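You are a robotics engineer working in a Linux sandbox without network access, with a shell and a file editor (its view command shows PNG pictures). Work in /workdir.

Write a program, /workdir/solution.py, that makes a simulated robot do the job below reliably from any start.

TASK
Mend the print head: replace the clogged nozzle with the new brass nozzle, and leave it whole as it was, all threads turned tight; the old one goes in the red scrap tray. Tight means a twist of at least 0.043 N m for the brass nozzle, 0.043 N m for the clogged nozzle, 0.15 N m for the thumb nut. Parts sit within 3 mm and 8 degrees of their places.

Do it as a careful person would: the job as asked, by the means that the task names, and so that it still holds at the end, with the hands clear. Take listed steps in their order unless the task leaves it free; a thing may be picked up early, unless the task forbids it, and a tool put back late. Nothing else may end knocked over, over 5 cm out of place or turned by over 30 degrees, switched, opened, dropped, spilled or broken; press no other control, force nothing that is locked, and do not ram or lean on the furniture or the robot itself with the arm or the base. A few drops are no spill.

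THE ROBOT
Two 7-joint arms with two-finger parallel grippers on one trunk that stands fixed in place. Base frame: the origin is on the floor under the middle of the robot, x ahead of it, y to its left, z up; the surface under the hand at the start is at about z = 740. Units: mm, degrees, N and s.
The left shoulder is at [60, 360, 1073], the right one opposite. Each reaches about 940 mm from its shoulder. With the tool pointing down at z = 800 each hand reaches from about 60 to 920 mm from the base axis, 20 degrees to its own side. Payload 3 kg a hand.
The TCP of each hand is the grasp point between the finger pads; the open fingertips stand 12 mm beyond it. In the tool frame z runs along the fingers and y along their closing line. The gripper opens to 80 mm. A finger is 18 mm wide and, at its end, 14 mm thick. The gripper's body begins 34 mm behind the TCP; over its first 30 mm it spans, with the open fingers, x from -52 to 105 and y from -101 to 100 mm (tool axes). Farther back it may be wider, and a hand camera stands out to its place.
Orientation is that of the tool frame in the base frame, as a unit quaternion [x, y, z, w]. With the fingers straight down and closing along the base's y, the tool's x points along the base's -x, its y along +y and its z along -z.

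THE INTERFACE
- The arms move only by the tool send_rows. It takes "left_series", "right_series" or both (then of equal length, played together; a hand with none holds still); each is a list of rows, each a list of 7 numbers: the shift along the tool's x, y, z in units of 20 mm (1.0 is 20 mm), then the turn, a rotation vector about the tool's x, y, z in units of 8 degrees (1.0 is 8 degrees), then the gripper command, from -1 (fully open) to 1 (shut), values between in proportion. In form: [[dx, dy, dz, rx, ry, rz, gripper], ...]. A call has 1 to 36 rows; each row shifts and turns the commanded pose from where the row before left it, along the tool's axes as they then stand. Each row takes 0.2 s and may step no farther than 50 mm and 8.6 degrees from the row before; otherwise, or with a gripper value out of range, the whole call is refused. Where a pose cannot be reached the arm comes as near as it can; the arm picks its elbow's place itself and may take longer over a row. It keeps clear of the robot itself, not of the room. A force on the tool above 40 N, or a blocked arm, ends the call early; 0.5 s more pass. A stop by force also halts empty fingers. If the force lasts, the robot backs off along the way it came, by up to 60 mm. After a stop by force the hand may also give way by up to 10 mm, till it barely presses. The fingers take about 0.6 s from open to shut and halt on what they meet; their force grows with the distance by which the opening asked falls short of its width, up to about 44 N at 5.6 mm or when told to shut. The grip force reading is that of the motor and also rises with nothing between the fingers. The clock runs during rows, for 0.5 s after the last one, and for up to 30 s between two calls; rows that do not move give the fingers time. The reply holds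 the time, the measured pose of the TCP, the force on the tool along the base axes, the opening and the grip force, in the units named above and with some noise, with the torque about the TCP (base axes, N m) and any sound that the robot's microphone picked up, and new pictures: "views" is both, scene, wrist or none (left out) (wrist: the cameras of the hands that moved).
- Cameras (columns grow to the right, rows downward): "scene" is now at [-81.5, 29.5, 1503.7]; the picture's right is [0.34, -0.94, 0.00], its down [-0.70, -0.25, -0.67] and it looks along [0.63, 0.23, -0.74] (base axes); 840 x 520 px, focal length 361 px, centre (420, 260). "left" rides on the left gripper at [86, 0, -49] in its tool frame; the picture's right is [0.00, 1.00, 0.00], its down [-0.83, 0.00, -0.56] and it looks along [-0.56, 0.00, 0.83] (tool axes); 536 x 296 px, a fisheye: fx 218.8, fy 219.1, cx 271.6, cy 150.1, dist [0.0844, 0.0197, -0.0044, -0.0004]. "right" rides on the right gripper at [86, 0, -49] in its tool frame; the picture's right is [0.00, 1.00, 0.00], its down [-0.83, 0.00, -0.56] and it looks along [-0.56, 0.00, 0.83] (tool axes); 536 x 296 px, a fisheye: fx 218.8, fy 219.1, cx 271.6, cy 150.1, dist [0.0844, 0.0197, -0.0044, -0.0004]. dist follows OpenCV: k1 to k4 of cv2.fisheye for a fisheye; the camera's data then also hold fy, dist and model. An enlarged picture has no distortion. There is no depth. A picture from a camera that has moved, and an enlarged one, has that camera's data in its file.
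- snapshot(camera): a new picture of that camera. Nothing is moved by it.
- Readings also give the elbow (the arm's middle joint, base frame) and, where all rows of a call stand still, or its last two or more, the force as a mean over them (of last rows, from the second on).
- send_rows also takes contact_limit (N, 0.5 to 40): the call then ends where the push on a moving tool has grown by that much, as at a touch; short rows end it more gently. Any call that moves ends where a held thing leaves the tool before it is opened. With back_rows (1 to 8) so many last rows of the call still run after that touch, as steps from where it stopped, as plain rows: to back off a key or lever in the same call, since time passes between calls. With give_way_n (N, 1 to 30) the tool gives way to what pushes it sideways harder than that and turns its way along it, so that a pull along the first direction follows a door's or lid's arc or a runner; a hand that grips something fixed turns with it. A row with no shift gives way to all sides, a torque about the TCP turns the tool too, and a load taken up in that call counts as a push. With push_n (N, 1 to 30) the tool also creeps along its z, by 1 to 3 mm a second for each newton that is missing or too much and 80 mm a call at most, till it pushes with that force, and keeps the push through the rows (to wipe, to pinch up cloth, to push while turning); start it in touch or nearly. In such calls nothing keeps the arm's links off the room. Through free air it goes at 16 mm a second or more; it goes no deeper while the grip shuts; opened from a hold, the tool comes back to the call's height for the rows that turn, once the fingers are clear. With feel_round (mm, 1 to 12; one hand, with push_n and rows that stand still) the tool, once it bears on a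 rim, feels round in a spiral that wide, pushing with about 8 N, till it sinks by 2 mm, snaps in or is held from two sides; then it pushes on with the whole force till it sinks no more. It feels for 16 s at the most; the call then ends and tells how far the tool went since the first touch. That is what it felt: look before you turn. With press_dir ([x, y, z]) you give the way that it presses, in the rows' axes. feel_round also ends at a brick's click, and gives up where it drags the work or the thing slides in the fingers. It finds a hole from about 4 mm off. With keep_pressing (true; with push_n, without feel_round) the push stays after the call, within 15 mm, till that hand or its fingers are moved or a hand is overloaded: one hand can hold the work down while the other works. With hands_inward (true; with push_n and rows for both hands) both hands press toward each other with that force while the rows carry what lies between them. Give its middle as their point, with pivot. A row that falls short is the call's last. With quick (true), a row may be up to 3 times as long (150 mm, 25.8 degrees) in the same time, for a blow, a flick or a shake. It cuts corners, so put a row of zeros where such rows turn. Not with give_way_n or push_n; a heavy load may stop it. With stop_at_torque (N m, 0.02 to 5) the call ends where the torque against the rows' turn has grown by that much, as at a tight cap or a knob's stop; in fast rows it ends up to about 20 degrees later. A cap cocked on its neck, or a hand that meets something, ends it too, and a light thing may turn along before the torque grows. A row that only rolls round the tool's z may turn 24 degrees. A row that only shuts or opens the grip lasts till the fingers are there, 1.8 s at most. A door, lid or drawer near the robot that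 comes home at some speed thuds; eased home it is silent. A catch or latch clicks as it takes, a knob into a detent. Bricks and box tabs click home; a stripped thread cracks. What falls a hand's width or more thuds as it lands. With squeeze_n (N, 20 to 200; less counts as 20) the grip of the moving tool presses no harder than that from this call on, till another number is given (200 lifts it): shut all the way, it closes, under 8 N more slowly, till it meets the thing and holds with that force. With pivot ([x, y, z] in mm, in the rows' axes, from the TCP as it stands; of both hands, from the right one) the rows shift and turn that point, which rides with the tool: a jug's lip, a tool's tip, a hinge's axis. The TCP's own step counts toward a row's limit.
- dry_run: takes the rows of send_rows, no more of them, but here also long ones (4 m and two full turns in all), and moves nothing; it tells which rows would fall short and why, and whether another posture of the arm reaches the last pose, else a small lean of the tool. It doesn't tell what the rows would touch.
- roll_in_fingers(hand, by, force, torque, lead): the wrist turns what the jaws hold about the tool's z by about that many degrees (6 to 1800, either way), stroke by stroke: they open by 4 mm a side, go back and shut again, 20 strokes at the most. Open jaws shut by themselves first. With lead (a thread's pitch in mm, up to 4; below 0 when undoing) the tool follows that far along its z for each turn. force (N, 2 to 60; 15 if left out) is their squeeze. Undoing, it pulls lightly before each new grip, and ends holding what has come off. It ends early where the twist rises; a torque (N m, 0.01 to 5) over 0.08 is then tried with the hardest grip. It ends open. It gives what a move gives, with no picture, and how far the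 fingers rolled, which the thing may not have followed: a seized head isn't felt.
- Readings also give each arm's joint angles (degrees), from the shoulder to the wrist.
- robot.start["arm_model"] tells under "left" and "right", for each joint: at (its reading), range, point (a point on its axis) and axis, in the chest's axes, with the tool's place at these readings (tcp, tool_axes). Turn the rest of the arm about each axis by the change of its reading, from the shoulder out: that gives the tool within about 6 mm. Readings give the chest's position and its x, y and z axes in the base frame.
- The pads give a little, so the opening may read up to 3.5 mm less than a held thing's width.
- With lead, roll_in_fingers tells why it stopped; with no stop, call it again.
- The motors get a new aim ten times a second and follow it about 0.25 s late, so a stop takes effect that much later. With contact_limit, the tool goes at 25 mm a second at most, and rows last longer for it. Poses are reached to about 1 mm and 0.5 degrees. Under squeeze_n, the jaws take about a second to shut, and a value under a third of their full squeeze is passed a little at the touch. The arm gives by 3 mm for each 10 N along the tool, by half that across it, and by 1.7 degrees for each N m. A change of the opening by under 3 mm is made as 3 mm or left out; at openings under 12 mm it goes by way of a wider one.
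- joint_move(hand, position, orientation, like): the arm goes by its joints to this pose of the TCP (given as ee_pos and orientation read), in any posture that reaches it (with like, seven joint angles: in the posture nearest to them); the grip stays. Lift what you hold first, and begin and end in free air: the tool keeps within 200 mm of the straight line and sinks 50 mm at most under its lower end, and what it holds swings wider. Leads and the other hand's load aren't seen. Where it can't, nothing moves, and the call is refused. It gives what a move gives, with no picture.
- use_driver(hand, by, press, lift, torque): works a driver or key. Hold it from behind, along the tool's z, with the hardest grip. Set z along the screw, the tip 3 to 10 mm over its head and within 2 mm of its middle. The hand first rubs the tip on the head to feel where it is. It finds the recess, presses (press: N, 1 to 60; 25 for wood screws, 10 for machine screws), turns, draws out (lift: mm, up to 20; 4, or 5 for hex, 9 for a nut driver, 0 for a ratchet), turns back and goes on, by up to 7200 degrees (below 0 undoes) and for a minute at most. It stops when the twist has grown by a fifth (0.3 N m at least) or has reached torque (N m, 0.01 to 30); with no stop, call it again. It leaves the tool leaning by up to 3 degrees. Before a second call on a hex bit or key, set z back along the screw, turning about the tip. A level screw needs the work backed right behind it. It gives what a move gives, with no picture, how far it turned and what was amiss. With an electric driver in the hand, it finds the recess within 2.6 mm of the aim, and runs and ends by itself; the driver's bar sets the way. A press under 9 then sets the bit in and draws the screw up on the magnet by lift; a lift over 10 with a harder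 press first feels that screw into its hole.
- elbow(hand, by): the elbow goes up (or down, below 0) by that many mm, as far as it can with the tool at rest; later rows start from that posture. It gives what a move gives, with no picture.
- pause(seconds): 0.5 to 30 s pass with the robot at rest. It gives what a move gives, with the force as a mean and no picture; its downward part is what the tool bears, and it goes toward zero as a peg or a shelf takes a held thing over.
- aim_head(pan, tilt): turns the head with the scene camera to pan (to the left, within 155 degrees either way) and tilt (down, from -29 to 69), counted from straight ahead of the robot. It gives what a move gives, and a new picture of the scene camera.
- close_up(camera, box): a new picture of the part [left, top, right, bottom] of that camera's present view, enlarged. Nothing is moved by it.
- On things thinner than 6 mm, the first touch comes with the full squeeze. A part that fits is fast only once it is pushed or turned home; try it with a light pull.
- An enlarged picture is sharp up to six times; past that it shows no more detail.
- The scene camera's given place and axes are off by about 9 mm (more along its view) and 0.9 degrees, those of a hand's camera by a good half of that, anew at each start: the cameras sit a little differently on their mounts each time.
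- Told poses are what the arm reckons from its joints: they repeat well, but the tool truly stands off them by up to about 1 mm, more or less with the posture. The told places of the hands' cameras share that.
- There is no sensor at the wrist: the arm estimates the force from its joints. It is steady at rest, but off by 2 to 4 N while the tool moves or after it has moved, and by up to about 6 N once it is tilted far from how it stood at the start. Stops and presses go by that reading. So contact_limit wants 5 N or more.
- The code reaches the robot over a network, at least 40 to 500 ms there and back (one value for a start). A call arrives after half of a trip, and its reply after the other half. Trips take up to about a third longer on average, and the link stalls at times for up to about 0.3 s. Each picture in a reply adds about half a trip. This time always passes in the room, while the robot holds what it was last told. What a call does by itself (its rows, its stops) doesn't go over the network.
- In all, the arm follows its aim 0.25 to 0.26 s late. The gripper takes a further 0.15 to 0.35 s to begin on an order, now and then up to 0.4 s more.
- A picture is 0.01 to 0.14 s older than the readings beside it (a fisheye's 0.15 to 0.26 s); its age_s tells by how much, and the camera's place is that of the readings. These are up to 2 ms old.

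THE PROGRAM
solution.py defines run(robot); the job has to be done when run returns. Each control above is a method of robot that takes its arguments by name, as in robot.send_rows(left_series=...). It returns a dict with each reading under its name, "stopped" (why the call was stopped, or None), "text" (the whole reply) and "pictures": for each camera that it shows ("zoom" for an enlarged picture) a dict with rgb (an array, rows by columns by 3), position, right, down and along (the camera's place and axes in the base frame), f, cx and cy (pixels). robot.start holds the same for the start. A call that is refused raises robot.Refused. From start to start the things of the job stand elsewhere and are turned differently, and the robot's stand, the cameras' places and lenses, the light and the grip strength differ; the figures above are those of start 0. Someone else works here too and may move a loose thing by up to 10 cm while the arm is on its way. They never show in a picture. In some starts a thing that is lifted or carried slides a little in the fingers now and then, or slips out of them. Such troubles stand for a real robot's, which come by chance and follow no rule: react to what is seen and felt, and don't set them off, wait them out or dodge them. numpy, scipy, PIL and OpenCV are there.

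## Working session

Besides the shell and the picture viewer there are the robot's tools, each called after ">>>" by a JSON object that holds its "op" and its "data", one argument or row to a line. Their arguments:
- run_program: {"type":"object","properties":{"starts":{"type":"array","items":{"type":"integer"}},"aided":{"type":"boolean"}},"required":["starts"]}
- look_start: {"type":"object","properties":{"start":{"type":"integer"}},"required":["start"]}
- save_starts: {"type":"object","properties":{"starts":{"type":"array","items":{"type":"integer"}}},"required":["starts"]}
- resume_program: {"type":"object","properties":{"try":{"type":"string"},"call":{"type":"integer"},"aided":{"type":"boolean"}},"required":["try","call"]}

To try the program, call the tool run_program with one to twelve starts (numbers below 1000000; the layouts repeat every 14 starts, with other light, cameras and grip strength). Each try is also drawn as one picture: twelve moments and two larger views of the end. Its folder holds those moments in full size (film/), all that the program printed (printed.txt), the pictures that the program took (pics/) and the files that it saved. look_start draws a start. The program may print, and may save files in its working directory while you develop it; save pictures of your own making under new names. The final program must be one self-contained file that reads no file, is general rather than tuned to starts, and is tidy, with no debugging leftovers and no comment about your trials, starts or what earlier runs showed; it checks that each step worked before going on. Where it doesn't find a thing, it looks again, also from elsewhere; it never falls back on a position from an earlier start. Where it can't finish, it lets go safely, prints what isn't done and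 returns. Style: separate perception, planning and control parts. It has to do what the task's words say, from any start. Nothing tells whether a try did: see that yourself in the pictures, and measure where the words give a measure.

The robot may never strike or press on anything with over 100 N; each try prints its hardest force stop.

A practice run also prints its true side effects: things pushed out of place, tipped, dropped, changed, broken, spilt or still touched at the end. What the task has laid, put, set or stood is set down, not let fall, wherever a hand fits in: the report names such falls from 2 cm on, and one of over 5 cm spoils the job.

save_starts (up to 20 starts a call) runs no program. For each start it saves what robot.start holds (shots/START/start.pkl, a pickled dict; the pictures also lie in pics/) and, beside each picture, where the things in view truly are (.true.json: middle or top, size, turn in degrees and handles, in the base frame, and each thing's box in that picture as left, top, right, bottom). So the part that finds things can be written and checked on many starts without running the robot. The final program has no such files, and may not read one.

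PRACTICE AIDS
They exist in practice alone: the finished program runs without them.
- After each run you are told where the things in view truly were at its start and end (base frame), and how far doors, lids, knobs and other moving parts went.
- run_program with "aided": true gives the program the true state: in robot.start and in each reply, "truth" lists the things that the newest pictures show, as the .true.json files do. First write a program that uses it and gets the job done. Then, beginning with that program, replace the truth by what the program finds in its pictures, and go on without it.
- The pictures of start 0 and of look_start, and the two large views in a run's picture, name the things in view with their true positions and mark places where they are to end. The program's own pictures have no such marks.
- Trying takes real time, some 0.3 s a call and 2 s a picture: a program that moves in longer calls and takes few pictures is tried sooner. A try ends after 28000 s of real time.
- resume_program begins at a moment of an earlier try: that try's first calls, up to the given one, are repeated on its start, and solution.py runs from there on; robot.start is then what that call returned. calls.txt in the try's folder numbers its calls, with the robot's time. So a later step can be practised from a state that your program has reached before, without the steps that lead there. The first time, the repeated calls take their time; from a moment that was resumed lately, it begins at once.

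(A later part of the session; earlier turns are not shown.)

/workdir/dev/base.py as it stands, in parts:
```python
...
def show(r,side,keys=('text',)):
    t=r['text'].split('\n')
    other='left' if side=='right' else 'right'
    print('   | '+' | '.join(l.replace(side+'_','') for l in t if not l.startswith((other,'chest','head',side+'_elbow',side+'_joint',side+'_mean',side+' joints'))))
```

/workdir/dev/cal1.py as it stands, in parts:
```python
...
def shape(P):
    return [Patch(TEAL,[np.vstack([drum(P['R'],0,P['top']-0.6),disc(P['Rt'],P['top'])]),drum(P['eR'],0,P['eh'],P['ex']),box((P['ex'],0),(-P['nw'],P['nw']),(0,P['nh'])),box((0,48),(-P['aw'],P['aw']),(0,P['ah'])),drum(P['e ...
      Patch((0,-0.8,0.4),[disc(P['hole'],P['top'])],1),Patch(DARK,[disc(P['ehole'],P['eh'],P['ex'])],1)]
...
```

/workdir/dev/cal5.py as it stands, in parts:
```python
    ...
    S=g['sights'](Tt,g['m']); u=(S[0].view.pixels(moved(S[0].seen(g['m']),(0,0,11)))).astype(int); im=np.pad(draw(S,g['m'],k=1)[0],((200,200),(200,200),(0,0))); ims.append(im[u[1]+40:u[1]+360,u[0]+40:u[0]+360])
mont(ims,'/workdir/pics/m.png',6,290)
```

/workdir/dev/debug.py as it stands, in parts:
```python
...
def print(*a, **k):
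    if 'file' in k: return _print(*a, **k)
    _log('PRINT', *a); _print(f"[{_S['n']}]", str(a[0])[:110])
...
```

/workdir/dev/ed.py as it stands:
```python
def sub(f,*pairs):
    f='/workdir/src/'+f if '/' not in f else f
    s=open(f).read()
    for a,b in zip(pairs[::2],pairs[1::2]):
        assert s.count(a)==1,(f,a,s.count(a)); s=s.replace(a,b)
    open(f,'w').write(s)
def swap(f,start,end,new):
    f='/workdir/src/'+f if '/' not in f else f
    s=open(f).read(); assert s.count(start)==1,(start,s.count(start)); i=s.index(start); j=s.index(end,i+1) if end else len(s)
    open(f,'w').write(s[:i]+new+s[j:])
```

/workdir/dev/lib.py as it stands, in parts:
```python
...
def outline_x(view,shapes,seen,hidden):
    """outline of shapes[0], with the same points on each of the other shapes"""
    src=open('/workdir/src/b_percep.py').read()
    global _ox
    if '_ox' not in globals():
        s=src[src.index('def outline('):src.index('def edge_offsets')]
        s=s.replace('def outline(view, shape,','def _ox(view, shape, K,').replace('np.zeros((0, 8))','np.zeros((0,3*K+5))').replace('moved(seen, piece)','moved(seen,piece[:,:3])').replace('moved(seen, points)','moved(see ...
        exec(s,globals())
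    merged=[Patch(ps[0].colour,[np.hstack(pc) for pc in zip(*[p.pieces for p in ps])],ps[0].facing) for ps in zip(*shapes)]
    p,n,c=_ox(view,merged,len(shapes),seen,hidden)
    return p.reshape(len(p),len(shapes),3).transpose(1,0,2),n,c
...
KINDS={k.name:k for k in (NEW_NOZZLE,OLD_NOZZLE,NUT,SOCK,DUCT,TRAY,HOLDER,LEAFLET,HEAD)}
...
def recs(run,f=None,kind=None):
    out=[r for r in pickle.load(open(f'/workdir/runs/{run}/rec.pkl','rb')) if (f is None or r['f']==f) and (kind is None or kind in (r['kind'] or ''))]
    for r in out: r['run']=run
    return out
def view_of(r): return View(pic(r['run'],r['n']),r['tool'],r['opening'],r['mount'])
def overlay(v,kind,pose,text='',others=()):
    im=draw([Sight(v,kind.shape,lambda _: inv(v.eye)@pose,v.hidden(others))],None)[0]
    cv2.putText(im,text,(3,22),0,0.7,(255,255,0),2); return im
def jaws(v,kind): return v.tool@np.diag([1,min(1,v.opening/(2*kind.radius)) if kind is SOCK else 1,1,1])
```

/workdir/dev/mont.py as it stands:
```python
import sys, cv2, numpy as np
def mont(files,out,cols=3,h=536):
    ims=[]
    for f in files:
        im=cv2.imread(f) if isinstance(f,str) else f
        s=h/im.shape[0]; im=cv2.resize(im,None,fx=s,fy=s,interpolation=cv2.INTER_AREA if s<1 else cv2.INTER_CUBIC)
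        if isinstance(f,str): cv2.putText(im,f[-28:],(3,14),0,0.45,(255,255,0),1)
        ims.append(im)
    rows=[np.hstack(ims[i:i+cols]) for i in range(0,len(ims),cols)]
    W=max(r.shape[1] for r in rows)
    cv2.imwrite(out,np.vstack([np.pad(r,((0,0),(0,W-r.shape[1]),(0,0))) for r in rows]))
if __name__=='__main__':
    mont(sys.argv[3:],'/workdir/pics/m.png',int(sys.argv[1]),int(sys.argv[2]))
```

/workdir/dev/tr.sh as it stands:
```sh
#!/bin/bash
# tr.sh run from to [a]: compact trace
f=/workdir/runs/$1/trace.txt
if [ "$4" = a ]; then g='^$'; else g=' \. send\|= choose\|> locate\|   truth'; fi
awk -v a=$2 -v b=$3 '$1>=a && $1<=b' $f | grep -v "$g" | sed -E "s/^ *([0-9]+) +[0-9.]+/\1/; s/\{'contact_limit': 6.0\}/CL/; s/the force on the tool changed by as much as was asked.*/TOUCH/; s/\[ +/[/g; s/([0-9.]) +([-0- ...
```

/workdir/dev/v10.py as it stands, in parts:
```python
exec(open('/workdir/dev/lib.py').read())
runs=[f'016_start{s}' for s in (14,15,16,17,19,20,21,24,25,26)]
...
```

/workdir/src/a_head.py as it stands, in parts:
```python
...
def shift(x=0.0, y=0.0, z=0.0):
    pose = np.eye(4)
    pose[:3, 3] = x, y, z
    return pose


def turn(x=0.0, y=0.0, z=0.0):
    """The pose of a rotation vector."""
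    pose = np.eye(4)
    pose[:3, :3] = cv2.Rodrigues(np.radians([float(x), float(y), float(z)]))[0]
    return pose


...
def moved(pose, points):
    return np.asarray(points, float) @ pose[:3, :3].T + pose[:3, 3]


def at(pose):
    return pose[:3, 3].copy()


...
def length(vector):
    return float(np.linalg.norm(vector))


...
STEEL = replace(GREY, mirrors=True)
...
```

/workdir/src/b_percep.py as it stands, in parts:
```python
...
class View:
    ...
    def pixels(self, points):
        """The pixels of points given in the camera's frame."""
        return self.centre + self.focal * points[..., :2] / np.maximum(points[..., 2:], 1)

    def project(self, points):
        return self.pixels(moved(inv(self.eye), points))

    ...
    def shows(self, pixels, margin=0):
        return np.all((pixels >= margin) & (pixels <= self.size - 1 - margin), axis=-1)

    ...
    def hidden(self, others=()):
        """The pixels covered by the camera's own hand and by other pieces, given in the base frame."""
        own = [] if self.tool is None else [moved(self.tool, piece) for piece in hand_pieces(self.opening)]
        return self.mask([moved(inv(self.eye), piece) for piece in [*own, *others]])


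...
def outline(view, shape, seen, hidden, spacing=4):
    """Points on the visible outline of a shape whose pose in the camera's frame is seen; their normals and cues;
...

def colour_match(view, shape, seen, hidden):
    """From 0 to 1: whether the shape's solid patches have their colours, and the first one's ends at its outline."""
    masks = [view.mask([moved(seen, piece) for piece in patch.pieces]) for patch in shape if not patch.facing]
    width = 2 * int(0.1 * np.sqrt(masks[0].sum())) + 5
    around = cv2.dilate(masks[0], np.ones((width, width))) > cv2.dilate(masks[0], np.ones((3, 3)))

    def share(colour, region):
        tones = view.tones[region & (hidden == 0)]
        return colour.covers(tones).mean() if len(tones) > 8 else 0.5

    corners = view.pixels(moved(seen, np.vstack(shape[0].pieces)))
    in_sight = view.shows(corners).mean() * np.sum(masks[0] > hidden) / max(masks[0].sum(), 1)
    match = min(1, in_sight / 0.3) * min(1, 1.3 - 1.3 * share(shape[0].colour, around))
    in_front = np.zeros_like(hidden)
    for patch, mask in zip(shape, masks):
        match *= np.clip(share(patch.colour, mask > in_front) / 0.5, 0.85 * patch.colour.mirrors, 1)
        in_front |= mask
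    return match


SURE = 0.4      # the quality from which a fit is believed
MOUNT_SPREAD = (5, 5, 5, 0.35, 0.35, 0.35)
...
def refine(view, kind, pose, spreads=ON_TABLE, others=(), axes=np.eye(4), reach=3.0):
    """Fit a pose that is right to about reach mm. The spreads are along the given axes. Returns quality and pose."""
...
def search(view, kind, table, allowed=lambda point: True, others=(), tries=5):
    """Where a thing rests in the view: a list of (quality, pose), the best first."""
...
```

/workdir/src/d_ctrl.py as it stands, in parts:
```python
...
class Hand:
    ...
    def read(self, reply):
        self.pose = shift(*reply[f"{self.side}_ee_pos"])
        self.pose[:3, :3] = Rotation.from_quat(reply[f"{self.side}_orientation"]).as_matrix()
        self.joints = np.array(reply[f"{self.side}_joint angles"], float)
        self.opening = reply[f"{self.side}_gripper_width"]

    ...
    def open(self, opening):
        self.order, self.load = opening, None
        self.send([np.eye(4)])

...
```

```bash
cd /workdir && W=210 dev/tr.sh 023_start17 74 80 a | grep -v "= choose"; echo; W=210 dev/tr.sh 023_start19 92 99 a| grep -v "= choose"; echo; W=210 dev/tr.sh 023_start24 66 73 a| grep -v "= choose"
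```

```text
74   . roll l 0 {'by': -360, 'lead': -0.8, 'force': 26} [729.9 47.9 872.2] s-150 l0 w 38.2 F [0.1 0.4 0.3] [28 47 -4 77 3 56 54]  {'fingers rolled': -360.0, 'strokes': 3}
75   . send l 13  [729.9 48.1 871.8] s30 l0 w 38.2 F [0.2 0.1 0.2] [6 51 27 77 -25 58 -113]
76   . roll l 0 {'by': -360, 'lead': -0.8, 'force': 26} [729.4 48.2 878.2] s-90 l-0 w 24.1 F [0.1 0.7 -1.4] [36 47 -14 77 13 57 109] it has come off its thread and is still held {'fingers rolled': -240.0, 'stro
77   . send l 1 {'squeeze_n': 200.0} [729.4 48.2 878.1] s-90 l-0 w 24.0 F [0.1 0.8 -1.2]
78   . send l 8  [729.3 48.3 899.9] s-90 l-0 w 24.0 F [-0.3 -1.2 -0.6]
79   = in_hand pic80 nut [0.2 0. 23.6]z[0 0 -100]y90 -> ([0.2 0.1 23.6]z[0 0 -100]y77 True)
79      truth [730.0, 48.0, 885.0] yaw 149.0 tilt 0 mine [729.2 48.1 884.9] tilt 0.1 intool [0.3 -0.7 14.9]
79  > put_aside left
79   > set_down left plan
80    . send l 22  [629.3 98.1 830.4] s-163 l-0 w 0.0 F [0.6 0.7 -0.3] [27 33 -3 110 2  37 40]  the held thing left the tool; the commanded pose is now the {'heard': 'thud'}
80   ! set_down Setback('the thumb nut has slipped out of the fingers')
80  ! put_aside Setback('the thumb nut has slipped out of the fingers')
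80 ! take_off Setback('the thumb nut has slipped out of the fingers')
80 PRINT Setback: the thumb nut has slipped out of the fingers
80 > back_off

92   . send l 13  [780. 98.9 873.2] s30 l-0 w 38.2 F [0.9 0.8 0.3] [4 56 25 65 -23 63 -120]
93   . send l 1  [780.2 98.3 874.3] s31 l-0 w 38.2 F [1.2 1.7 -0.5]
94   . send l 1  [781. 98.3 873.1] s30 l-0 w 38.2 F [0.8 2.3 -0.4]
95   . roll l 0 {'by': -360, 'lead': -0.8, 'force': 26} [780.3 98.4 879.3] s-90 l0 w 24.1 F [0.8 2. -1.2] [29 54 -14 66 13 62 104] it has come off its thread and is still held {'fingers rolled': -240.0, 'stroke
96   . send l 1 {'squeeze_n': 200.0} [780.3 98.4 879.3] s-90 l0 w 24.1 F [0.6 2.1 -1.3]
97   . send l 8  [780.3 98.5 902.2] s-90 l0 w 24.1 F [2.3 0.9 -2.2]
98   = in_hand pic99 nut [0.5 -0.1 23.8]z[0 1 -100]y91 -> ([0.5 0.1 23.8]z[0 1 -100]y76 True)
98      truth [780.0, 98.0, 886.0] yaw 148.0 tilt 0 mine [780.1 98. 887.] tilt 0.3 intool [0.5 0.3 16.2]
98  > put_aside left
98   > set_down left plan
99    . send l 22  [660.8 169.7 796.4] s-164 l-0 w 14.2 F [0.2 1.7 0.9] [20 37 -3 108 3  34 32]  the held thing left the tool; the commanded pose is now the {}
99   ! set_down Setback('the thumb nut has slipped out of the fingers')
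99  ! put_aside Setback('the thumb nut has slipped out of the fingers')
99 ! take_off Setback('the thumb nut has slipped out of the fingers')
99 PRINT Setback: the thumb nut has slipped out of the fingers
99 > back_off

66   . send l 1  [779.5 148.5 872.7] s45 l-0 w 38.5 F [-0.3 1.3 -0.7]
67   . roll l 0 {'by': -360, 'lead': -0.8, 'force': 26} [780. 148. 874.] s-135 l0 w 38.5 F [0.4 -0.7 0.2] [21 50 -7 73 6 58 59]  {'fingers rolled': -360.0, 'strokes': 3}
68   . send l 13  [779.8 148.3 873.8] s45 l0 w 38.5 F [0.7 -0.7 0.5] [0 52 24 72 -22 60 -108]
69   . roll l 0 {'by': -360, 'lead': -0.8, 'force': 26} [780. 148.1 879.6] s-135 l-0 w 24.4 F [-0.2 0.3 0.5] [21 49 -7 73 6 58 59] it has come off its thread and is still held {'fingers rolled': -360.0, 'stroke
70   . send l 1 {'squeeze_n': 200.0} [780. 148.1 879.6] s-135 l-0 w 24.4 F [-0.2 0.4 0.4]
71   . send l 8  [780.1 147.9 902.5] s-135 l-0 w 24.4 F [-0.4 1.2 0.3]
72   = in_hand pic73 nut [-0.3 -0. 24.4]z[0 0 -100]y90 -> ([-0.3 -0.1 26.]z[0 0 -100]y88 True)
72      truth [780.0, 148.0, 885.0] yaw -89.0 tilt 0 mine [780.4 148.1 885.1] tilt 0.1 intool [0.1 0.1 17.5]
72  > put_aside left
72   > set_down left plan
73    . send l 17  [679.2 159. 826.3] s178 l-0 w 0.0 F [0.2 0.3 0.6] [17 37 1 104 -1 39 17]  the held thing left the tool; the commanded pose is now the {}
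73   ! set_down Setback('the thumb nut has slipped out of the fingers')
73  ! put_aside Setback('the thumb nut has slipped out of the fingers')
73 ! take_off Setback('the thumb nut has slipped out of the fingers')
73 PRINT Setback: the thumb nut has slipped out of the fingers
73 > back_off
```

```bash
cd /workdir && W=200 dev/tr.sh 023_start24 168 199 a| grep -v "= choose" | head -70
```

```text
168    . send l 1  [704.3 30.5 786.8] s176 l-10 w 42.5 F [-0.6 -0.4 0.6]
169    . send l 2  [704.3 30.5 786.9] s176 l-10 w 42.5 F [-0.7 -0.4 0.7]
169    > locate left brass
170     = search pic171 brass 740.44  -> ((0.02 [734. 35. 746.9]z[-40 92 0]y116) (0.02 [731.9 82. 746.9]z[-39 -92 0]y69) (0.00 [710.1 96.7 746.9]z[-57 -82 0]y44) (0.00 [702.1 94.9 746.9]z[-33 -94 0]y-
170        truth [-18.0, 307.0, 7.0] yaw -153.0 tilt 90 mine [726.6 52. 746.9] tilt 90.0
170     > find brass
171      . send l 12  [718.3 100.8 1025.5] s180 l-0 w 79.5 F [-0.2 0.5 -1.2]
172      . send l 1  [719.7 99.6 1025.4] s-180 l-0 w 79.5 F [0.2 0.5 -0.9]
173      . send l 1  [719.7 99.6 1025.4] s-180 l-0 w 79.5 F [0.2 0.8 -0.5]
174      . send l 2  [719.7 99.6 1025.3] s-180 l-0 w 79.5 F [0.2 0.9 -0.5]
174      > scan left brass [779.8 99.6 795.4] 1.50
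176       = search pic177 brass 740.44 <lambda> .. 2 -> ((0.00 [862.4 44.9 746.9]z[13 99 0]y-98) (0.00 [843. 54.8 746.9]z[80 60 0]y43))
176          truth [-18.0, 307.0, 7.0] yaw -153.0 tilt 90 mine [864.9 63.2 746.9] tilt 90.0
177       = search pic178 brass 740.44 <lambda> .. 2 -> ((0.00 [834.6 88.4 746.9]z[93 -37 0]y-76) (0.00 [866.9 54. 746.9]z[-39 92 0]y-64))
177          truth [-18.0, 307.0, 7.0] yaw -153.0 tilt 90 mine [851.7 81.5 746.9] tilt 90.0
178       = search pic179 brass 740.44 <lambda> .. 2 -> ((0.00 [1009.1 423.6 746.9]z[-58 -82 0]y61) (0.00 [998.7 428.6 746.9]z[-88 -47 0]y-134) (0.00 [994.7 433.4 746.9]z[-73 -68 0]y37) (0.00 [997.5 4
178          truth [-18.0, 307.0, 7.0] yaw -153.0 tilt 90 mine [998.5 408.5 746.9] tilt 90.0
178      = scan  -> False
178      > scan left brass [780.2 -130.4 740.4] 2.20
180       = search pic181 brass 740.44 <lambda> .. 2 -> ((0.00 [838.2 86.9 746.9]z[79 -61 0]y-110) (0.00 [841.6 90.1 746.9]z[61 -79 0]y121))
180          truth [-18.0, 307.0, 7.0] yaw -153.0 tilt 90 mine [852.9 75.7 746.9] tilt 90.0
181       = search pic182 brass 740.44 <lambda> .. 2 -> ((0.00 [747.6 69.2 746.9]z[-53 -85 0]y58) (0.00 [747.9 32. 746.9]z[-70 71 0]y108))
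181          truth [-18.0, 307.0, 7.0] yaw -153.0 tilt 90 mine [737.7 53.6 746.9] tilt 90.0
182       = search pic183 brass 740.44 <lambda> .. 2 -> ((0.00 [838.6 85.6 746.9]z[79 -61 0]y-16) (0.00 [835.1 79.9 746.9]z[92 -38 0]y160) (0.00 [835.7 88.4 746.9]z[71 71 0]y82) (0.00 [841.3 80.6 746.
182          truth [-18.0, 307.0, 7.0] yaw -153.0 tilt 90 mine [853.2 74.3 746.9] tilt 90.0
182      = scan  -> False
182      > scan left brass [779.4 329.6 740.4] 2.20
184       = search pic185 brass 740.44 <lambda> .. 2 -> ((0.05 [1130.7 514.5 746.9]z[-78 -63 0]y-160) (0.04 [1135.7 503.5 746.9]z[-98 -18 0]y41))
184          truth [-18.0, 307.0, 7.0] yaw -153.0 tilt 90 mine [1116.3 502.8 746.9] tilt 90.0
185       = search pic186 brass 740.44 <lambda> .. 2 -> ((0.01 [1008.6 429.2 746.9]z[-54 -84 0]y-131) (0.00 [976. 436.4 746.9]z[-4 -100 0]y68) (0.00 [999.5 426.1 746.9]z[-89 -46 0]y-152) (0.00 [997.2 
185          truth [-18.0, 307.0, 7.0] yaw -153.0 tilt 90 mine [998.6 413.6 746.9] tilt 90.0
186       = search pic187 brass 740.44 <lambda> .. 2 -> ((0.00 [972.1 399.1 746.9]z[90 43 0]y25) (0.00 [997.5 431.2 746.9]z[-7 -100 0]y89) (0.00 [999.3 426.4 746.9]z[-88 -47 0]y151) (0.00 [976.6 439.8
186          truth [-18.0, 307.0, 7.0] yaw -153.0 tilt 90 mine [988.8 407.1 746.9] tilt 90.0
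186      = scan  -> False
187      = on_seat pic188 brass [779.8 99.6 820.4]z[0 0 100]y90 -> (18.84 0.01)
187         truth [-18.0, 307.0, 7.0] yaw -153.0 tilt 90
188      . send l 19  [789.6 139.7 954.8] s90 l-0 w 79.5 F [-0.3 -0.4 -0.9] [8 48 15 64 -11 69 -68]
189      . send l 1  [789.6 139.8 955.5] s90 l-0 w 79.5 F [-0.7 -0.3 -1.2]
190      . send l 1  [789.5 139.6 955.6] s90 l-0 w 79.5 F [-0.7 -0.3 -1.]
191      . send l 2  [789.5 139.6 955.6] s90 l-0 w 79.5 F [-0.7 -0.3 -1.]
191      > scan left brass [779.7 139.6 795.4] 1.50
193       = search pic194 brass 740.44 <lambda> .. 2 -> ((0.00 [857.5 151.1 746.9]z[68 -73 0]y37) (0.00 [879.2 153.1 746.9]z[-29 -96 0]y122))
193          truth [-18.0, 307.0, 7.0] yaw -153.0 tilt 90 mine [870.2 137.6 746.9] tilt 90.0
194       = search pic195 brass 740.44 <lambda> .. 2 -> ((0.22 [785.9 154.8 746.9]z[100 10 0]y-177) (0.11 [789.2 169.9 746.9]z[88 -48 0]y-27))
194          truth [-18.0, 307.0, 7.0] yaw -153.0 tilt 90 mine [804.3 156.7 746.9] tilt 90.0
195       = search pic196 brass 740.44 <lambda> .. 2 -> ((0.00 [882.1 228.8 746.9]z[-12 -99 0]y106) (0.00 [858.7 191.6 746.9]z[79 62 0]y33))
195          truth [-18.0, 307.0, 7.0] yaw -153.0 tilt 90 mine [879.8 210.4 746.9] tilt 90.0
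195      = scan  -> False
195      > scan left brass [780.1 -90.4 740.4] 2.20
197       = search pic198 brass 740.44 <lambda> .. 2 -> ((0.44 [802.3 50.4 746.9]z[33 94 0]y66) (0.11 [818.7 46. 746.9]z[-11 99 0]y-145))
197          truth [-18.0, 307.0, 7.0] yaw -153.0 tilt 90 mine [808.4 67.9 746.9] tilt 90.0
198       = search pic199 brass 740.44 <lambda> .. 2 -> ((0.31 [811.8 86.3 746.9]z[-5 100 0]y-90) (0.23 [786.3 116.5 746.9]z[100 -2 0]y-2))
198          truth [-18.0, 307.0, 7.0] yaw -153.0 tilt 90 mine [810.9 104.8 746.9] tilt 90.0
199       = search pic200 brass 740.44 <lambda> .. 2 -> ((0.43 [803.2 69.7 746.9]z[29 96 0]y77) (0.17 [796.9 136.7 746.9]z[46 -89 0]y-68) (0.08 [817.8 117. 746.9]z[0 -100 0]y91) (0.05 [813.8 83.1 746.
199          truth [-18.0, 307.0, 7.0] yaw -153.0 tilt 90 mine [808.6 87.4 746.9] tilt 90.0
199      = scan  -> True
199       located [802.3 50.4 746.9]z[33 94 0]y66 truth [-18.0, 307.0, 7.0] -153.0 90
199   = pick  -> False
199   > pick right brass any_grips
199   = pick  -> False
199  ! pick_anyhow Setback('no hand can get at the brass nozzle')
199 ! put_on Setback('no hand can get at the brass nozzle')
199 PRINT Setback: no hand can get at the brass nozzle
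199 > back_off
199 > put_on brass
199  > pick left brass mounting_grips
199  = pick  -> False
199  > pick_anyhow brass (left right)
199   > pick left brass any_grips
199   = pick  -> False
```

```bash
cd /workdir && W=200 dev/tr.sh 023_start21 205 251 a| grep -v "= choose" | grep -v "send l [12]  " | head -60; W=200 dev/tr.sh 023_start19 405 437 | head -40
```

```text
205    = in_hand pic206 brass [-20.8 0.1 18.3]z[94 0 -34]y-1 -> ([-20.8 0.1 18.3]z[94 0 -34]y-1 False)
205       truth [573.0, 220.0, 782.0] yaw -148.0 tilt 105 mine [584. 219.6 779.7] tilt 75.4 intool [7.3 0.4 8.8]
210     . send l 7 CL [580. 218.8 762.4] s180 l-5 w 11.6 F [1.7 1.1 1.8]
211     . send l 5 CL [579.8 219.9 758.1] s-180 l-5 w 11.6 F [0.8 0.1 3.9]   TOUCH
211    = lower left [579.9 219.3 757.5]z[9 0 -100]y180 4 -> 0.60
213    . send l 6  [580. 219.8 790.] s-180 l-5 w 24.5 F [0.3 0.4 2.6]
213   = set_down  -> True
213  > locate left brass
214   = search pic215 brass 740.49  -> ((0.45 [601.2 219.9 746.9]z[-100 1    0]y-93) (0.44 [601.2 220.2 746.9]z[-100 0    0]y-165))
214      truth [571.0, 220.0, 747.0] yaw -87.0 tilt 89 mine [582.7 220.1 746.9] tilt 90.0
214     located [599.5 220.8 741.7]z[-97 -3 25]y-176 truth [571.0, 220.0, 747.0] -87.0 89
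214  > pick left brass mounting_grips
216   > locate left brass
217    = search pic218 brass 740.49  -> ((0.39 [601.3 220.1 747.]z[-100 1    0]y-138) (0.38 [601.3 220.1 747.]z[-100 1    0]y-133))
217       truth [571.0, 220.0, 747.0] yaw -87.0 tilt 89 mine [582.8 220.4 747.] tilt 90.0
217      located [599.6 221.3 741.7]z[-97 -4 25]y-176 truth [571.0, 220.0, 747.0] -87.0 89
222    . send l 7 CL [576.1 220.4 758.5] s-178 l0 w 27.6 F [0.5 1.7 1.8]
223    . send l 4 CL [575.9 220.2 754.4] s-177 l0 w 27.6 F [-0.3 2.3 1.7]
223   = lower left [576. 220.3 754.1]z[0 0 -100]y-178 2 -> 0.31
224   . send l 1 {'squeeze_n': 200.0} [575.9 220.2 754.5] s-177 l0 w 11.8 F [-0.4 2.4 1.7]
225   . send l 6  [575.9 220.3 786.7] s-178 l0 w 11.8 F [0.4 1.7 1.8]
225  = pick  -> True
225  > seat left brass
226   = in_hand pic227 brass [-23.8 -0.1 12.7]z[97 0 -25]y-1 -> ([-23.8 -0.1 12.7]z[97 0 -25]y-1 True)
226      truth [571.0, 220.0, 778.0] yaw -87.0 tilt 90 mine [581.8 220.5 778.6] tilt 75.3 intool [4.9 -0.1 8.7]
227   . send l 36  [639.7 128.5 891.8] s65 l49 w 11.8 F [1.1 1.2 3.8] [46 28 -16 116 -68 45 -18]
228   . send l 12  [674.3 -1.7 877.7] s10 l76 w 11.8 F [0.1 -0.1 4.8]
234   = in_hand pic235 brass [-23.8 -0.1 12.7]z[97 0 -25]y-1 -> ([-23.8 -0.3 12.7]z[97 0 -25]y-1 True)
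234      truth [683.0, 0.0, 882.0] yaw 22.0 tilt 165 mine [679.7 0.2 871.4] tilt 0.3 intool [5.1 0.5 8.4]
235   . send l 3  [674.7 -2.7 878.] s20 l76 w 11.8 F [0.2 0.9 3.5]
239   = in_hand pic240 brass [-23.8 -0.3 12.7]z[97 0 -25]y-1 -> ([-23.8 -0.4 12.7]z[97 0 -25]y-1 True)
239      truth [683.0, 1.0, 881.0] yaw 32.0 tilt 165 mine [679.6 -0.4 870.7] tilt 0.3 intool [5. -0.5 9.]
242    . send l 7 CL [674.5 -2.7 856.3] s20 l76 w 11.8 F [1.4 -0.7 4.1]
243    . send l 4 CL [674.4 -2. 852.3] s20 l76 w 11.8 F [0.8 -1.1 4.2]
243   = lower left [674. -2.6 851.7]z[91 33 -25]y20 3 2 -> 0.57
245   . send l 6  [674.3 -1.8 884.2] s20 l76 w 21.7 F [0.9 -1.7 3.4]
245  = seat  -> True
245  > fasten left brass
245   > hover_over_seat left brass
246    . send l 25  [680.3 -0.6 888.3] s95 l-0 w 24.7 F [1. 0.5 2.8] [21 42 11 85 -9 54 -50]
249   = hover_over_seat  -> <c0.5 [679.8 -0.1 855.8] s95 l0 w25 q[27,41,4,85,-3,54,-53]>
250   = on_seat pic251 brass [679.8 -0.1 820.5]z[0 0 100]y90 -> (-0.29 0.16)
250      truth [685.0, 2.0, 853.0] yaw 29.0 tilt 158
250  ! fasten Setback('the brass nozzle has not stayed on the print head')
250 ! put_on Setback('the brass nozzle has not stayed on the print head')
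250 PRINT Setback: the brass nozzle has not stayed on the print head
250 > back_off
251  . send l 6  [679.6 0.6 922.5] s95 l-0 w 24.7 F [0.6 -0.2 2.2]
251 > put_on brass
251  > find brass
406      > scan left nut [780.5 50.8 795.8] 1.50
408       = search pic409 nut 740.81 <lambda> .. 2 -> ((0.60 [674. 175.8 752.8]z[97 24 0]y-34) (0.59 [674. 175.9 752.8]z[97 23 0]y-17) (0.25 [685.3 177.6 740.8]z[0 0 100]y79) (0.24 [685.2 177.6 740.8]
409       = search pic410 nut 744.81 <lambda> .. 2 -> ((0.00 [738.9 316.2 744.8]z[0 0 100]y98) (0.00 [738.9 312.7 744.8]z[0 0 100]y68) (0.00 [741.6 319.6 761.9]z[0 0 -100]y68) (0.00 [741. 319.2 761.9]
410       = search pic411 nut 744.81 <lambda> .. 2 -> ((0.00 [772.2 233.9 744.8]z[0 0 100]y83) (0.00 [772.2 233.9 744.8]z[0 0 100]y53) (0.00 [779.4 240.5 761.9]z[0 0 -100]y83) (0.00 [775.1 237.7 761.9
410      = scan  -> True
410       located [674. 175.8 752.8]z[97 24 0]y-34 truth [681.0, 175.0, 753.0] -79.0 90
415     = search pic416 nut 740.81  -> ((0.33 [693. 183.7 752.9]z[-79 -62 0]y148) (0.32 [684.2 176.9 740.9]z[0 0 100]y-147) (0.32 [684.2 176.9 740.9]z[0 0 100]y-147) (0.23 [672.1 173.8 752.9]z[97 23 0
415     > find nut
418      > scan left nut [780.5 50.8 795.8] 1.50
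420       = search pic421 nut 740.81 <lambda> .. 2 -> ((0.60 [674. 175. 752.8]z[97 25 0]y-34) (0.59 [674.1 175.1 752.8]z[97 24 0]y-39) (0.26 [685.4 177. 740.8]z[0 0 100]y79) (0.24 [686.4 179.2 757.9]z
421       = search pic422 nut 744.81 <lambda> .. 2 -> ((0.00 [738.5 312.5 744.8]z[0 0 100]y68) (0.00 [739.1 313.3 744.8]z[0 0 100]y98) (0.00 [741.2 317.5 761.9]z[0 0 -100]y68) (0.00 [740.6 317.8 761.9
422       = search pic423 nut 744.81 <lambda> .. 2 -> ((0.00 [779.4 238.3 744.8]z[0 0 100]y68) (0.00 [770.9 233.2 744.8]z[0 0 100]y53) (0.00 [779.6 241.8 761.9]z[0 0 -100]y83) (0.00 [773.7 237. 761.9]
422      = scan  -> True
422       located [674. 175. 752.8]z[97 25 0]y-34 truth [681.0, 175.0, 753.0] -79.0 90
428     = search pic429 nut 740.81  -> ((0.34 [692.8 184. 752.9]z[-78 -63 0]y144) (0.29 [684.1 177.1 740.9]z[0 0 100]y-147) (0.29 [684.1 177.1 740.9]z[0 0 100]y-147) (0.22 [672.1 173.5 752.8]z[97 26 0
428     > find nut
433      > scan left nut [780.5 50.8 795.8] 1.50
435       = search pic436 nut 740.81 <lambda> .. 2 -> ((0.58 [674. 175.6 752.8]z[97 23 0]y-46) (0.57 [674. 175.1 752.8]z[97 26 0]y-58) (0.25 [685.4 177.3 740.8]z[0 0 100]y79) (0.25 [685.4 177.3 740.8]
436       = search pic437 nut 744.81 <lambda> .. 2 -> ((0.00 [742. 319.2 744.8]z[0 0 100]y83) (0.00 [742.6 318.3 744.8]z[0 0 100]y68) (0.00 [741.2 319.2 761.9]z[0 0 -100]y98) (0.00 [742.4 319.1 761.9]
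437       = search pic438 nut 744.81 <lambda> .. 2 -> ((0.00 [772.5 234.7 744.8]z[0 0 100]y53) (0.00 [772.5 239.2 744.8]z[0 0 100]y68) (0.00 [779.7 244.8 761.9]z[0 0 -100]y83) (0.00 [774.8 238.3 761.9
437      = scan  -> True
437       located [674. 175.6 752.8]z[97 23 0]y-46 truth [681.0, 175.0, 753.0] -79.0 90
437   ! pick Setback('the thing keeps changing its place')
437  ! pick_anyhow Setback('the thing keeps changing its place')
437 ! put_on Setback('the thing keeps changing its place')
437 PRINT Setback: the thing keeps changing its place
437 > back_off
437 > put_on nut
437  > pick left nut mounting_grips
437  = pick  -> False
437  > pick_anyhow nut (left right)
437   > pick left nut any_grips
```

```bash
cd /workdir && cat > dev/show.py <<'EOF'
exec(open('/workdir/dev/lib.py').read())
# show.py run:n ... [R=mm]
def crop(im,v,p,r):
    c=v.project(p).astype(int); im=cv2.copyMakeBorder(im,r+400,r+400,r+400,r+400,0); return im[c[1]+400:c[1]+400+2*r,c[0]+400:c[0]+400+2*r].copy()
ims=[]; R=30
for a in sys.argv[1:]:
    if a.startswith('R='): R=float(a[2:]); continue
    run,ns=a.split(':')
    for n in ns.split(','):
        r=[r for r in recs(run) if r['n']==int(n)][0]; v=view_of(r); k=KINDS[r['kind']]
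        if r['f']=='search': q,pose=r['res'][0]
        elif r['f']=='in_hand': q,pose=float(r['res'][1]),jaws(v,k)@r['res'][0]
        else: q,pose=r['res'][1],r['arg'][0]@shift(z=r['res'][0])
        p=moved(pose,k.middle); rr=int(R*v.focal/length(p-at(v.eye))); im=cv2.resize(crop(overlay(v,k,pose),v,p,rr),(310,310),interpolation=cv2.INTER_CUBIC)
        cv2.putText(im,f"{run[9:]}/{n} {r['f'][:4]} {q:.2f}",(3,22),0,0.7,(255,255,0),2); ims.append(im)
mont(ims,'/workdir/pics/m.png',5,310)
EOF
grep -n "brass" runs/023_start21/trace.txt | grep "in_hand\|search\|located\|truth\|pick" | sed -n '4,30p' | cut -c1-200; python dev/show.py 023_start21:206,215,218,227,235,251 023_start19:409,416 023_start24:198,200
```

```text
272: 177  531.9   > pick left brass any_grips
279: 181  542.4     = search pic182 brass 740.49 is_about .. 2 -> () 
289: 188  550.2       = search pic189 brass 740.49 <lambda> .. 2 -> ((0.76 [ 570.7 -273.4  747. ]z[ 36 -93   0]y112) (0.76 [ 570.7 -273.4  747. ]z[ 36 -93   0]y112) (0.24 [ 591.5 -275.   747. ]z[-44 -
297: 191  556.4     = search pic192 brass 740.49 is_about .. 2 -> ((0.57 [ 586.9 -320.8  747.1]z[-38  92   0]y-70) (0.54 [ 568.3 -275.4  747.1]z[ 38 -93   0]y-76)) 
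344: 205  581.3    = in_hand pic206 brass [-20.8   0.1  18.3]z[ 94   0 -34]y-1 -> ([-20.8   0.1  18.3]z[ 94   0 -34]y-1 False) 
382: 214  594.6   = search pic215 brass 740.49 is_about .. 2 -> ((0.45 [601.2 219.9 746.9]z[-100    1    0]y-93) (0.44 [601.2 220.2 746.9]z[-100    0    0]y-165)) 
385: 214  594.6  > pick left brass mounting_grips
391: 217  597.7    = search pic218 brass 740.49 is_about .. 2 -> ((0.39 [601.3 220.1 747. ]z[-100    1    0]y-138) (0.38 [601.3 220.1 747. ]z[-100    1    0]y-133)) 
406: 226  608.1   = in_hand pic227 brass [-23.8  -0.1  12.7]z[ 97   0 -25]y-1 -> ([-23.8  -0.1  12.7]z[ 97   0 -25]y-1 True) 
416: 234  623.9   = in_hand pic235 brass [-23.8  -0.1  12.7]z[ 97   0 -25]y-1 -> ([-23.8  -0.3  12.7]z[ 97   0 -25]y-1 True) 
423: 239  628.3   = in_hand pic240 brass [-23.8  -0.3  12.7]z[ 97   0 -25]y-1 -> ([-23.8  -0.4  12.7]z[ 97   0 -25]y-1 True) 
455: 255  653.0    = search pic256 brass 740.49 <lambda> .. 2 -> ((0.48 [728.   -1.7 747. ]z[97 24  0]y-162) (0.47 [774.8  13.  747. ]z[-93 -36   0]y-139) (0.34 [725.9   6.7 747. ]z[99 16  0]y-166) (0
457: 256  653.0    = search pic257 brass 740.49 <lambda> .. 2 -> ((0.00 [905.9 325.8 747. ]z[-55 -83   0]y152) (0.00 [896.9 327.9 747. ]z[-88 -48   0]y-152) (0.00 [874.2 339.5 747. ]z[  -2 -100    0]y
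459: 257  653.0    = search pic258 brass 740.49 <lambda> .. 2 -> () 
462: 257  653.0  > pick left brass mounting_grips
465: 257  653.0  > pick_anyhow brass (left right)
466: 257  653.0   > pick left brass any_grips
469: 257  653.0   > pick right brass any_grips
472: 257  653.0  ! pick_anyhow Setback('no hand can get at the brass nozzle')
477: 257  653.0  > pick left brass mounting_grips
480: 257  653.0  > pick_anyhow brass (left right)
481: 257  653.0   > pick left brass any_grips
484: 257  653.0   > pick right brass any_grips
487: 257  653.0  ! pick_anyhow Setback('no hand can get at the brass nozzle')
492: 257  653.0  > pick left brass mounting_grips
495: 257  653.0  > pick_anyhow brass (left right)
496: 257  653.0   > pick left brass any_grips
```

View /workdir/pics/m.png

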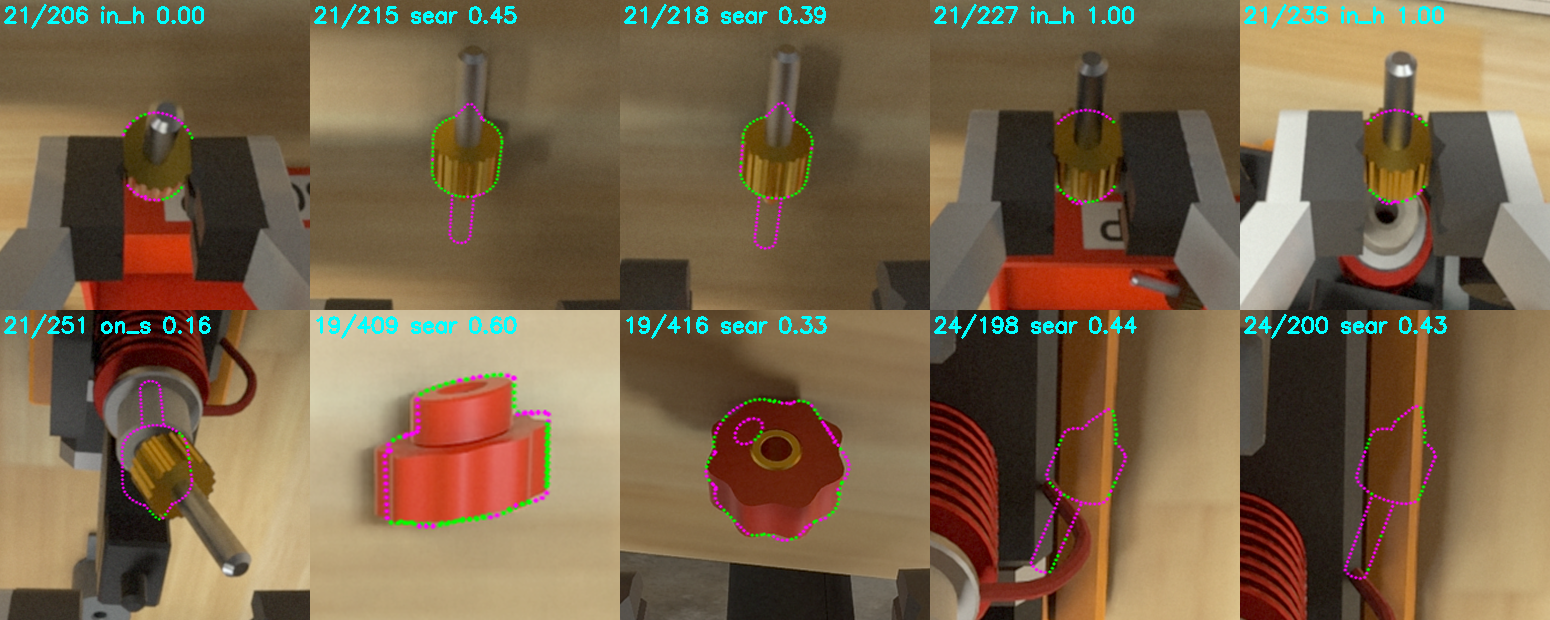

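```bash
cd /workdir && cat > dev/reg.py <<'EOF'
exec(open('/workdir/dev/lib.py').read())
# regression set of close views of nozzles on the table
def nozzle_set():
    out=[]
    for run in sorted(os.path.basename(p) for p in glob.glob('/workdir/runs/0*_start*') if os.path.exists(p+'/rec.pkl') and os.path.basename(p)>'016'):
        for r in recs(run,'search','nozzle'):
            t=r.get('truth')
            if not t or abs(t['tilt']-90)>6 or t['centre'][2]>755 or t['centre'][2]<740: continue
            v=view_of(r); c=np.array(t['centre'])
            if v.shows(v.project(c),25) and v.hidden()[tuple(v.project(c).astype(int)[::-1])]==0: out.append((r,v,c))
    return out
EOF
cat > dev/v11.py <<'EOF'
exec(open('/workdir/dev/reg.py').read())
S=nozzle_set(); print(len(S))
items=[]
for r,v,c in S:
    k=KINDS[r['kind']]; z=r['arg'][0]; hits=search(v,k,z,lambda p:length(p-c)<25,tries=1)
    if not hits: continue
    p=hits[0][1]; m=moved(p,k.middle); f=shift(*m)@turn(z=180)@shift(*-m)@p
    e=[length((moved(x,(0,0,18.5))-c)[:2]) for x in (p,f)]
    if min(e)>5: print('miss',r['run'],r['n'],e,hits[0][0]); continue
    items.append((r,v,k,*( (p,f) if e[0]<e[1] else (f,p))))
for name,cue in (('grey',(-.7,-.3,1)),('k.3',(-.8,-.4,.9)),('k.6',(-.9,-.5,.8)),('k1',(-1.03,-.63,.67)),('bright',(-.6,-.2,1.1)),('2x',(-1.4,-.6,2)),('2x k.6',(-1.6,-.8,1.8))):
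    STEEL.cue=cue
    q=np.array([(refine(v,k,a,reach=1.6)[0],refine(v,k,b,reach=1.6)[0]) for r,v,k,a,b in items]); d=q[:,0]-q[:,1]
    print(name,'true',np.percentile(q[:,0],(0,10,50)),'flip',np.percentile(q[:,1],(50,90,100)),'margin',np.sort(d)[:6],[(items[i][0]['run'][9:],items[i][0]['n']) for i in np.argsort(d)[:3]])
EOF
python dev/v11.py
```

```text
67
grey true [0.48 0.57 0.68] flip [0.33 0.48 0.59] margin [-0.02  0.03  0.05  0.09  0.14  0.15] [('21', 192), ('16', 159), ('21', 157)]
k.3 true [0.47 0.54 0.66] flip [0.32 0.47 0.59] margin [-0.06 -0.04 -0.02  0.07  0.1   0.11] [('21', 192), ('21', 157), ('28', 187)]
k.6 true [0.49 0.56 0.67] flip [0.32 0.47 0.58] margin [-0.07  0.01  0.01  0.08  0.09  0.1 ] [('21', 192), ('21', 157), ('28', 187)]
k1 true [0.42 0.53 0.69] flip [0.32 0.47 0.59] margin [-0.14 -0.02 -0.    0.01  0.08  0.12] [('21', 192), ('28', 187), ('21', 157)]
bright true [0.49 0.55 0.68] flip [0.33 0.49 0.6 ] margin [0.02 0.04 0.07 0.08 0.16 0.17] [('21', 192), ('16', 159), ('21', 157)]
2x true [0.5  0.57 0.69] flip [0.34 0.49 0.6 ] margin [-0.02  0.05  0.09  0.12  0.14  0.17] [('21', 192), ('16', 159), ('28', 187)]
2x k.6 true [0.47 0.58 0.67] flip [0.33 0.48 0.59] margin [-0.07  0.02  0.04  0.07  0.13  0.14] [('21', 192), ('28', 187), ('21', 157)]
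```

```bash
cd /workdir && python - <<'EOF'
exec(open('/workdir/dev/ed.py').read())
swap('b_percep.py',"def colour_match(","SURE = 0.4",'''def rim(mask, width):
    """The pixels just outside a mask."""
    return cv2.dilate(mask, np.ones((2 * width + 1,) * 2)) > cv2.dilate(mask, np.ones((3, 3)))


def colour_match(view, shape, seen, hidden):
    """From 0 to 1: whether the shape's solid patches have their colours, and the first one's ends at its outline.

    A patch that mirrors has no colour of its own; it only has to differ from what is beside it."""
    masks = [view.mask([moved(seen, piece) for piece in patch.pieces]) for patch in shape if not patch.facing]
    width = int(0.1 * np.sqrt(masks[0].sum())) + 2

    def share(test, region):
        tones = view.tones[region & (hidden == 0)]
        return test(tones).mean() if len(tones) > 8 else 0.5

    corners = view.pixels(moved(seen, np.vstack(shape[0].pieces)))
    in_sight = view.shows(corners).mean() * np.sum(masks[0] > hidden) / max(masks[0].sum(), 1)
    match = min(1, in_sight / 0.3) * min(1, 1.3 - 1.3 * share(shape[0].colour.covers, rim(masks[0], width)))
    in_front = np.zeros_like(hidden)
    for patch, mask in zip(shape, masks):
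        test = patch.colour.covers
        if patch.colour.mirrors:
            test = partial(stand_out, view.tones[rim(mask, width) > (in_front | hidden)])
        match *= min(1, share(test, mask > in_front) / 0.5)
        in_front |= mask
    return match


def stand_out(ground, tones):
    """Which tones are unlike those of the ground."""
    if len(ground) < 8:
        return np.ones(len(tones))
    ground = ground[::1 + len(ground) // 60]
    return np.quantile(np.linalg.norm(tones[:, None] - ground, axis=2), QQ, axis=1) > TH


QQ, TH = 0.2, 0.1
''')
sub('dev/v11.py',"""for name,cue in (('grey',(-.7,-.3,1)),('k.3',(-.8,-.4,.9)),('k.6',(-.9,-.5,.8)),('k1',(-1.03,-.63,.67)),('bright',(-.6,-.2,1.1)),('2x',(-1.4,-.6,2)),('2x k.6',(-1.6,-.8,1.8))):
    STEEL.cue=cue
""","""STEEL.cue=(-.9,-.3,1.5)
for name in itertools.product((0.1,0.25,0.5),(0.06,0.1,0.15,0.2)):
    QQ,TH=name
""")
EOF
python dev/v11.py
```

```text
67
(0.1, 0.06) true [0.52 0.58 0.69] flip [0.32 0.49 0.68] margin [0.01 0.09 0.13 0.16 0.17 0.19] [('21', 192), ('16', 159), ('25', 47)]
(0.1, 0.1) true [0.52 0.58 0.69] flip [0.27 0.46 0.68] margin [0.01 0.16 0.16 0.17 0.2  0.21] [('21', 192), ('25', 151), ('25', 47)]
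(0.1, 0.15) true [0.52 0.58 0.69] flip [0.24 0.36 0.49] margin [0.18 0.19 0.19 0.2  0.21 0.22] [('17', 157), ('25', 151), ('25', 47)]
(0.1, 0.2) true [0.52 0.58 0.69] flip [0.22 0.31 0.41] margin [0.2  0.21 0.22 0.26 0.32 0.32] [('25', 47), ('15', 156), ('19', 173)]
(0.25, 0.06) true [0.52 0.58 0.69] flip [0.36 0.58 0.71] margin [-0.03  0.01  0.06  0.07  0.09  0.13] [('28', 187), ('21', 192), ('16', 159)]
(0.25, 0.1) true [0.52 0.58 0.69] flip [0.33 0.49 0.68] margin [0.01 0.06 0.13 0.16 0.17 0.19] [('21', 192), ('16', 159), ('25', 47)]
(0.25, 0.15) true [0.52 0.58 0.69] flip [0.27 0.46 0.68] margin [0.01 0.13 0.16 0.17 0.18 0.19] [('21', 192), ('25', 47), ('25', 151)]
(0.25, 0.2) true [0.52 0.58 0.69] flip [0.25 0.43 0.68] margin [0.01 0.16 0.17 0.19 0.2  0.21] [('21', 192), ('25', 151), ('25', 47)]
(0.5, 0.06) true [0.52 0.58 0.69] flip [0.38 0.58 0.71] margin [-0.03  0.01  0.06  0.07  0.09  0.13] [('28', 187), ('21', 192), ('16', 159)]
(0.5, 0.1) true [0.52 0.58 0.69] flip [0.37 0.58 0.71] margin [-0.03  0.01  0.06  0.07  0.09  0.13] [('28', 187), ('21', 192), ('16', 159)]
(0.5, 0.15) true [0.52 0.58 0.69] flip [0.34 0.5  0.68] margin [0.01 0.06 0.07 0.13 0.16 0.17] [('21', 192), ('16', 159), ('28', 191)]
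(0.5, 0.2) true [0.52 0.58 0.69] flip [0.32 0.49 0.68] margin [0.01 0.06 0.13 0.16 0.17 0.19] [('21', 192), ('16', 159), ('25', 47)]
```

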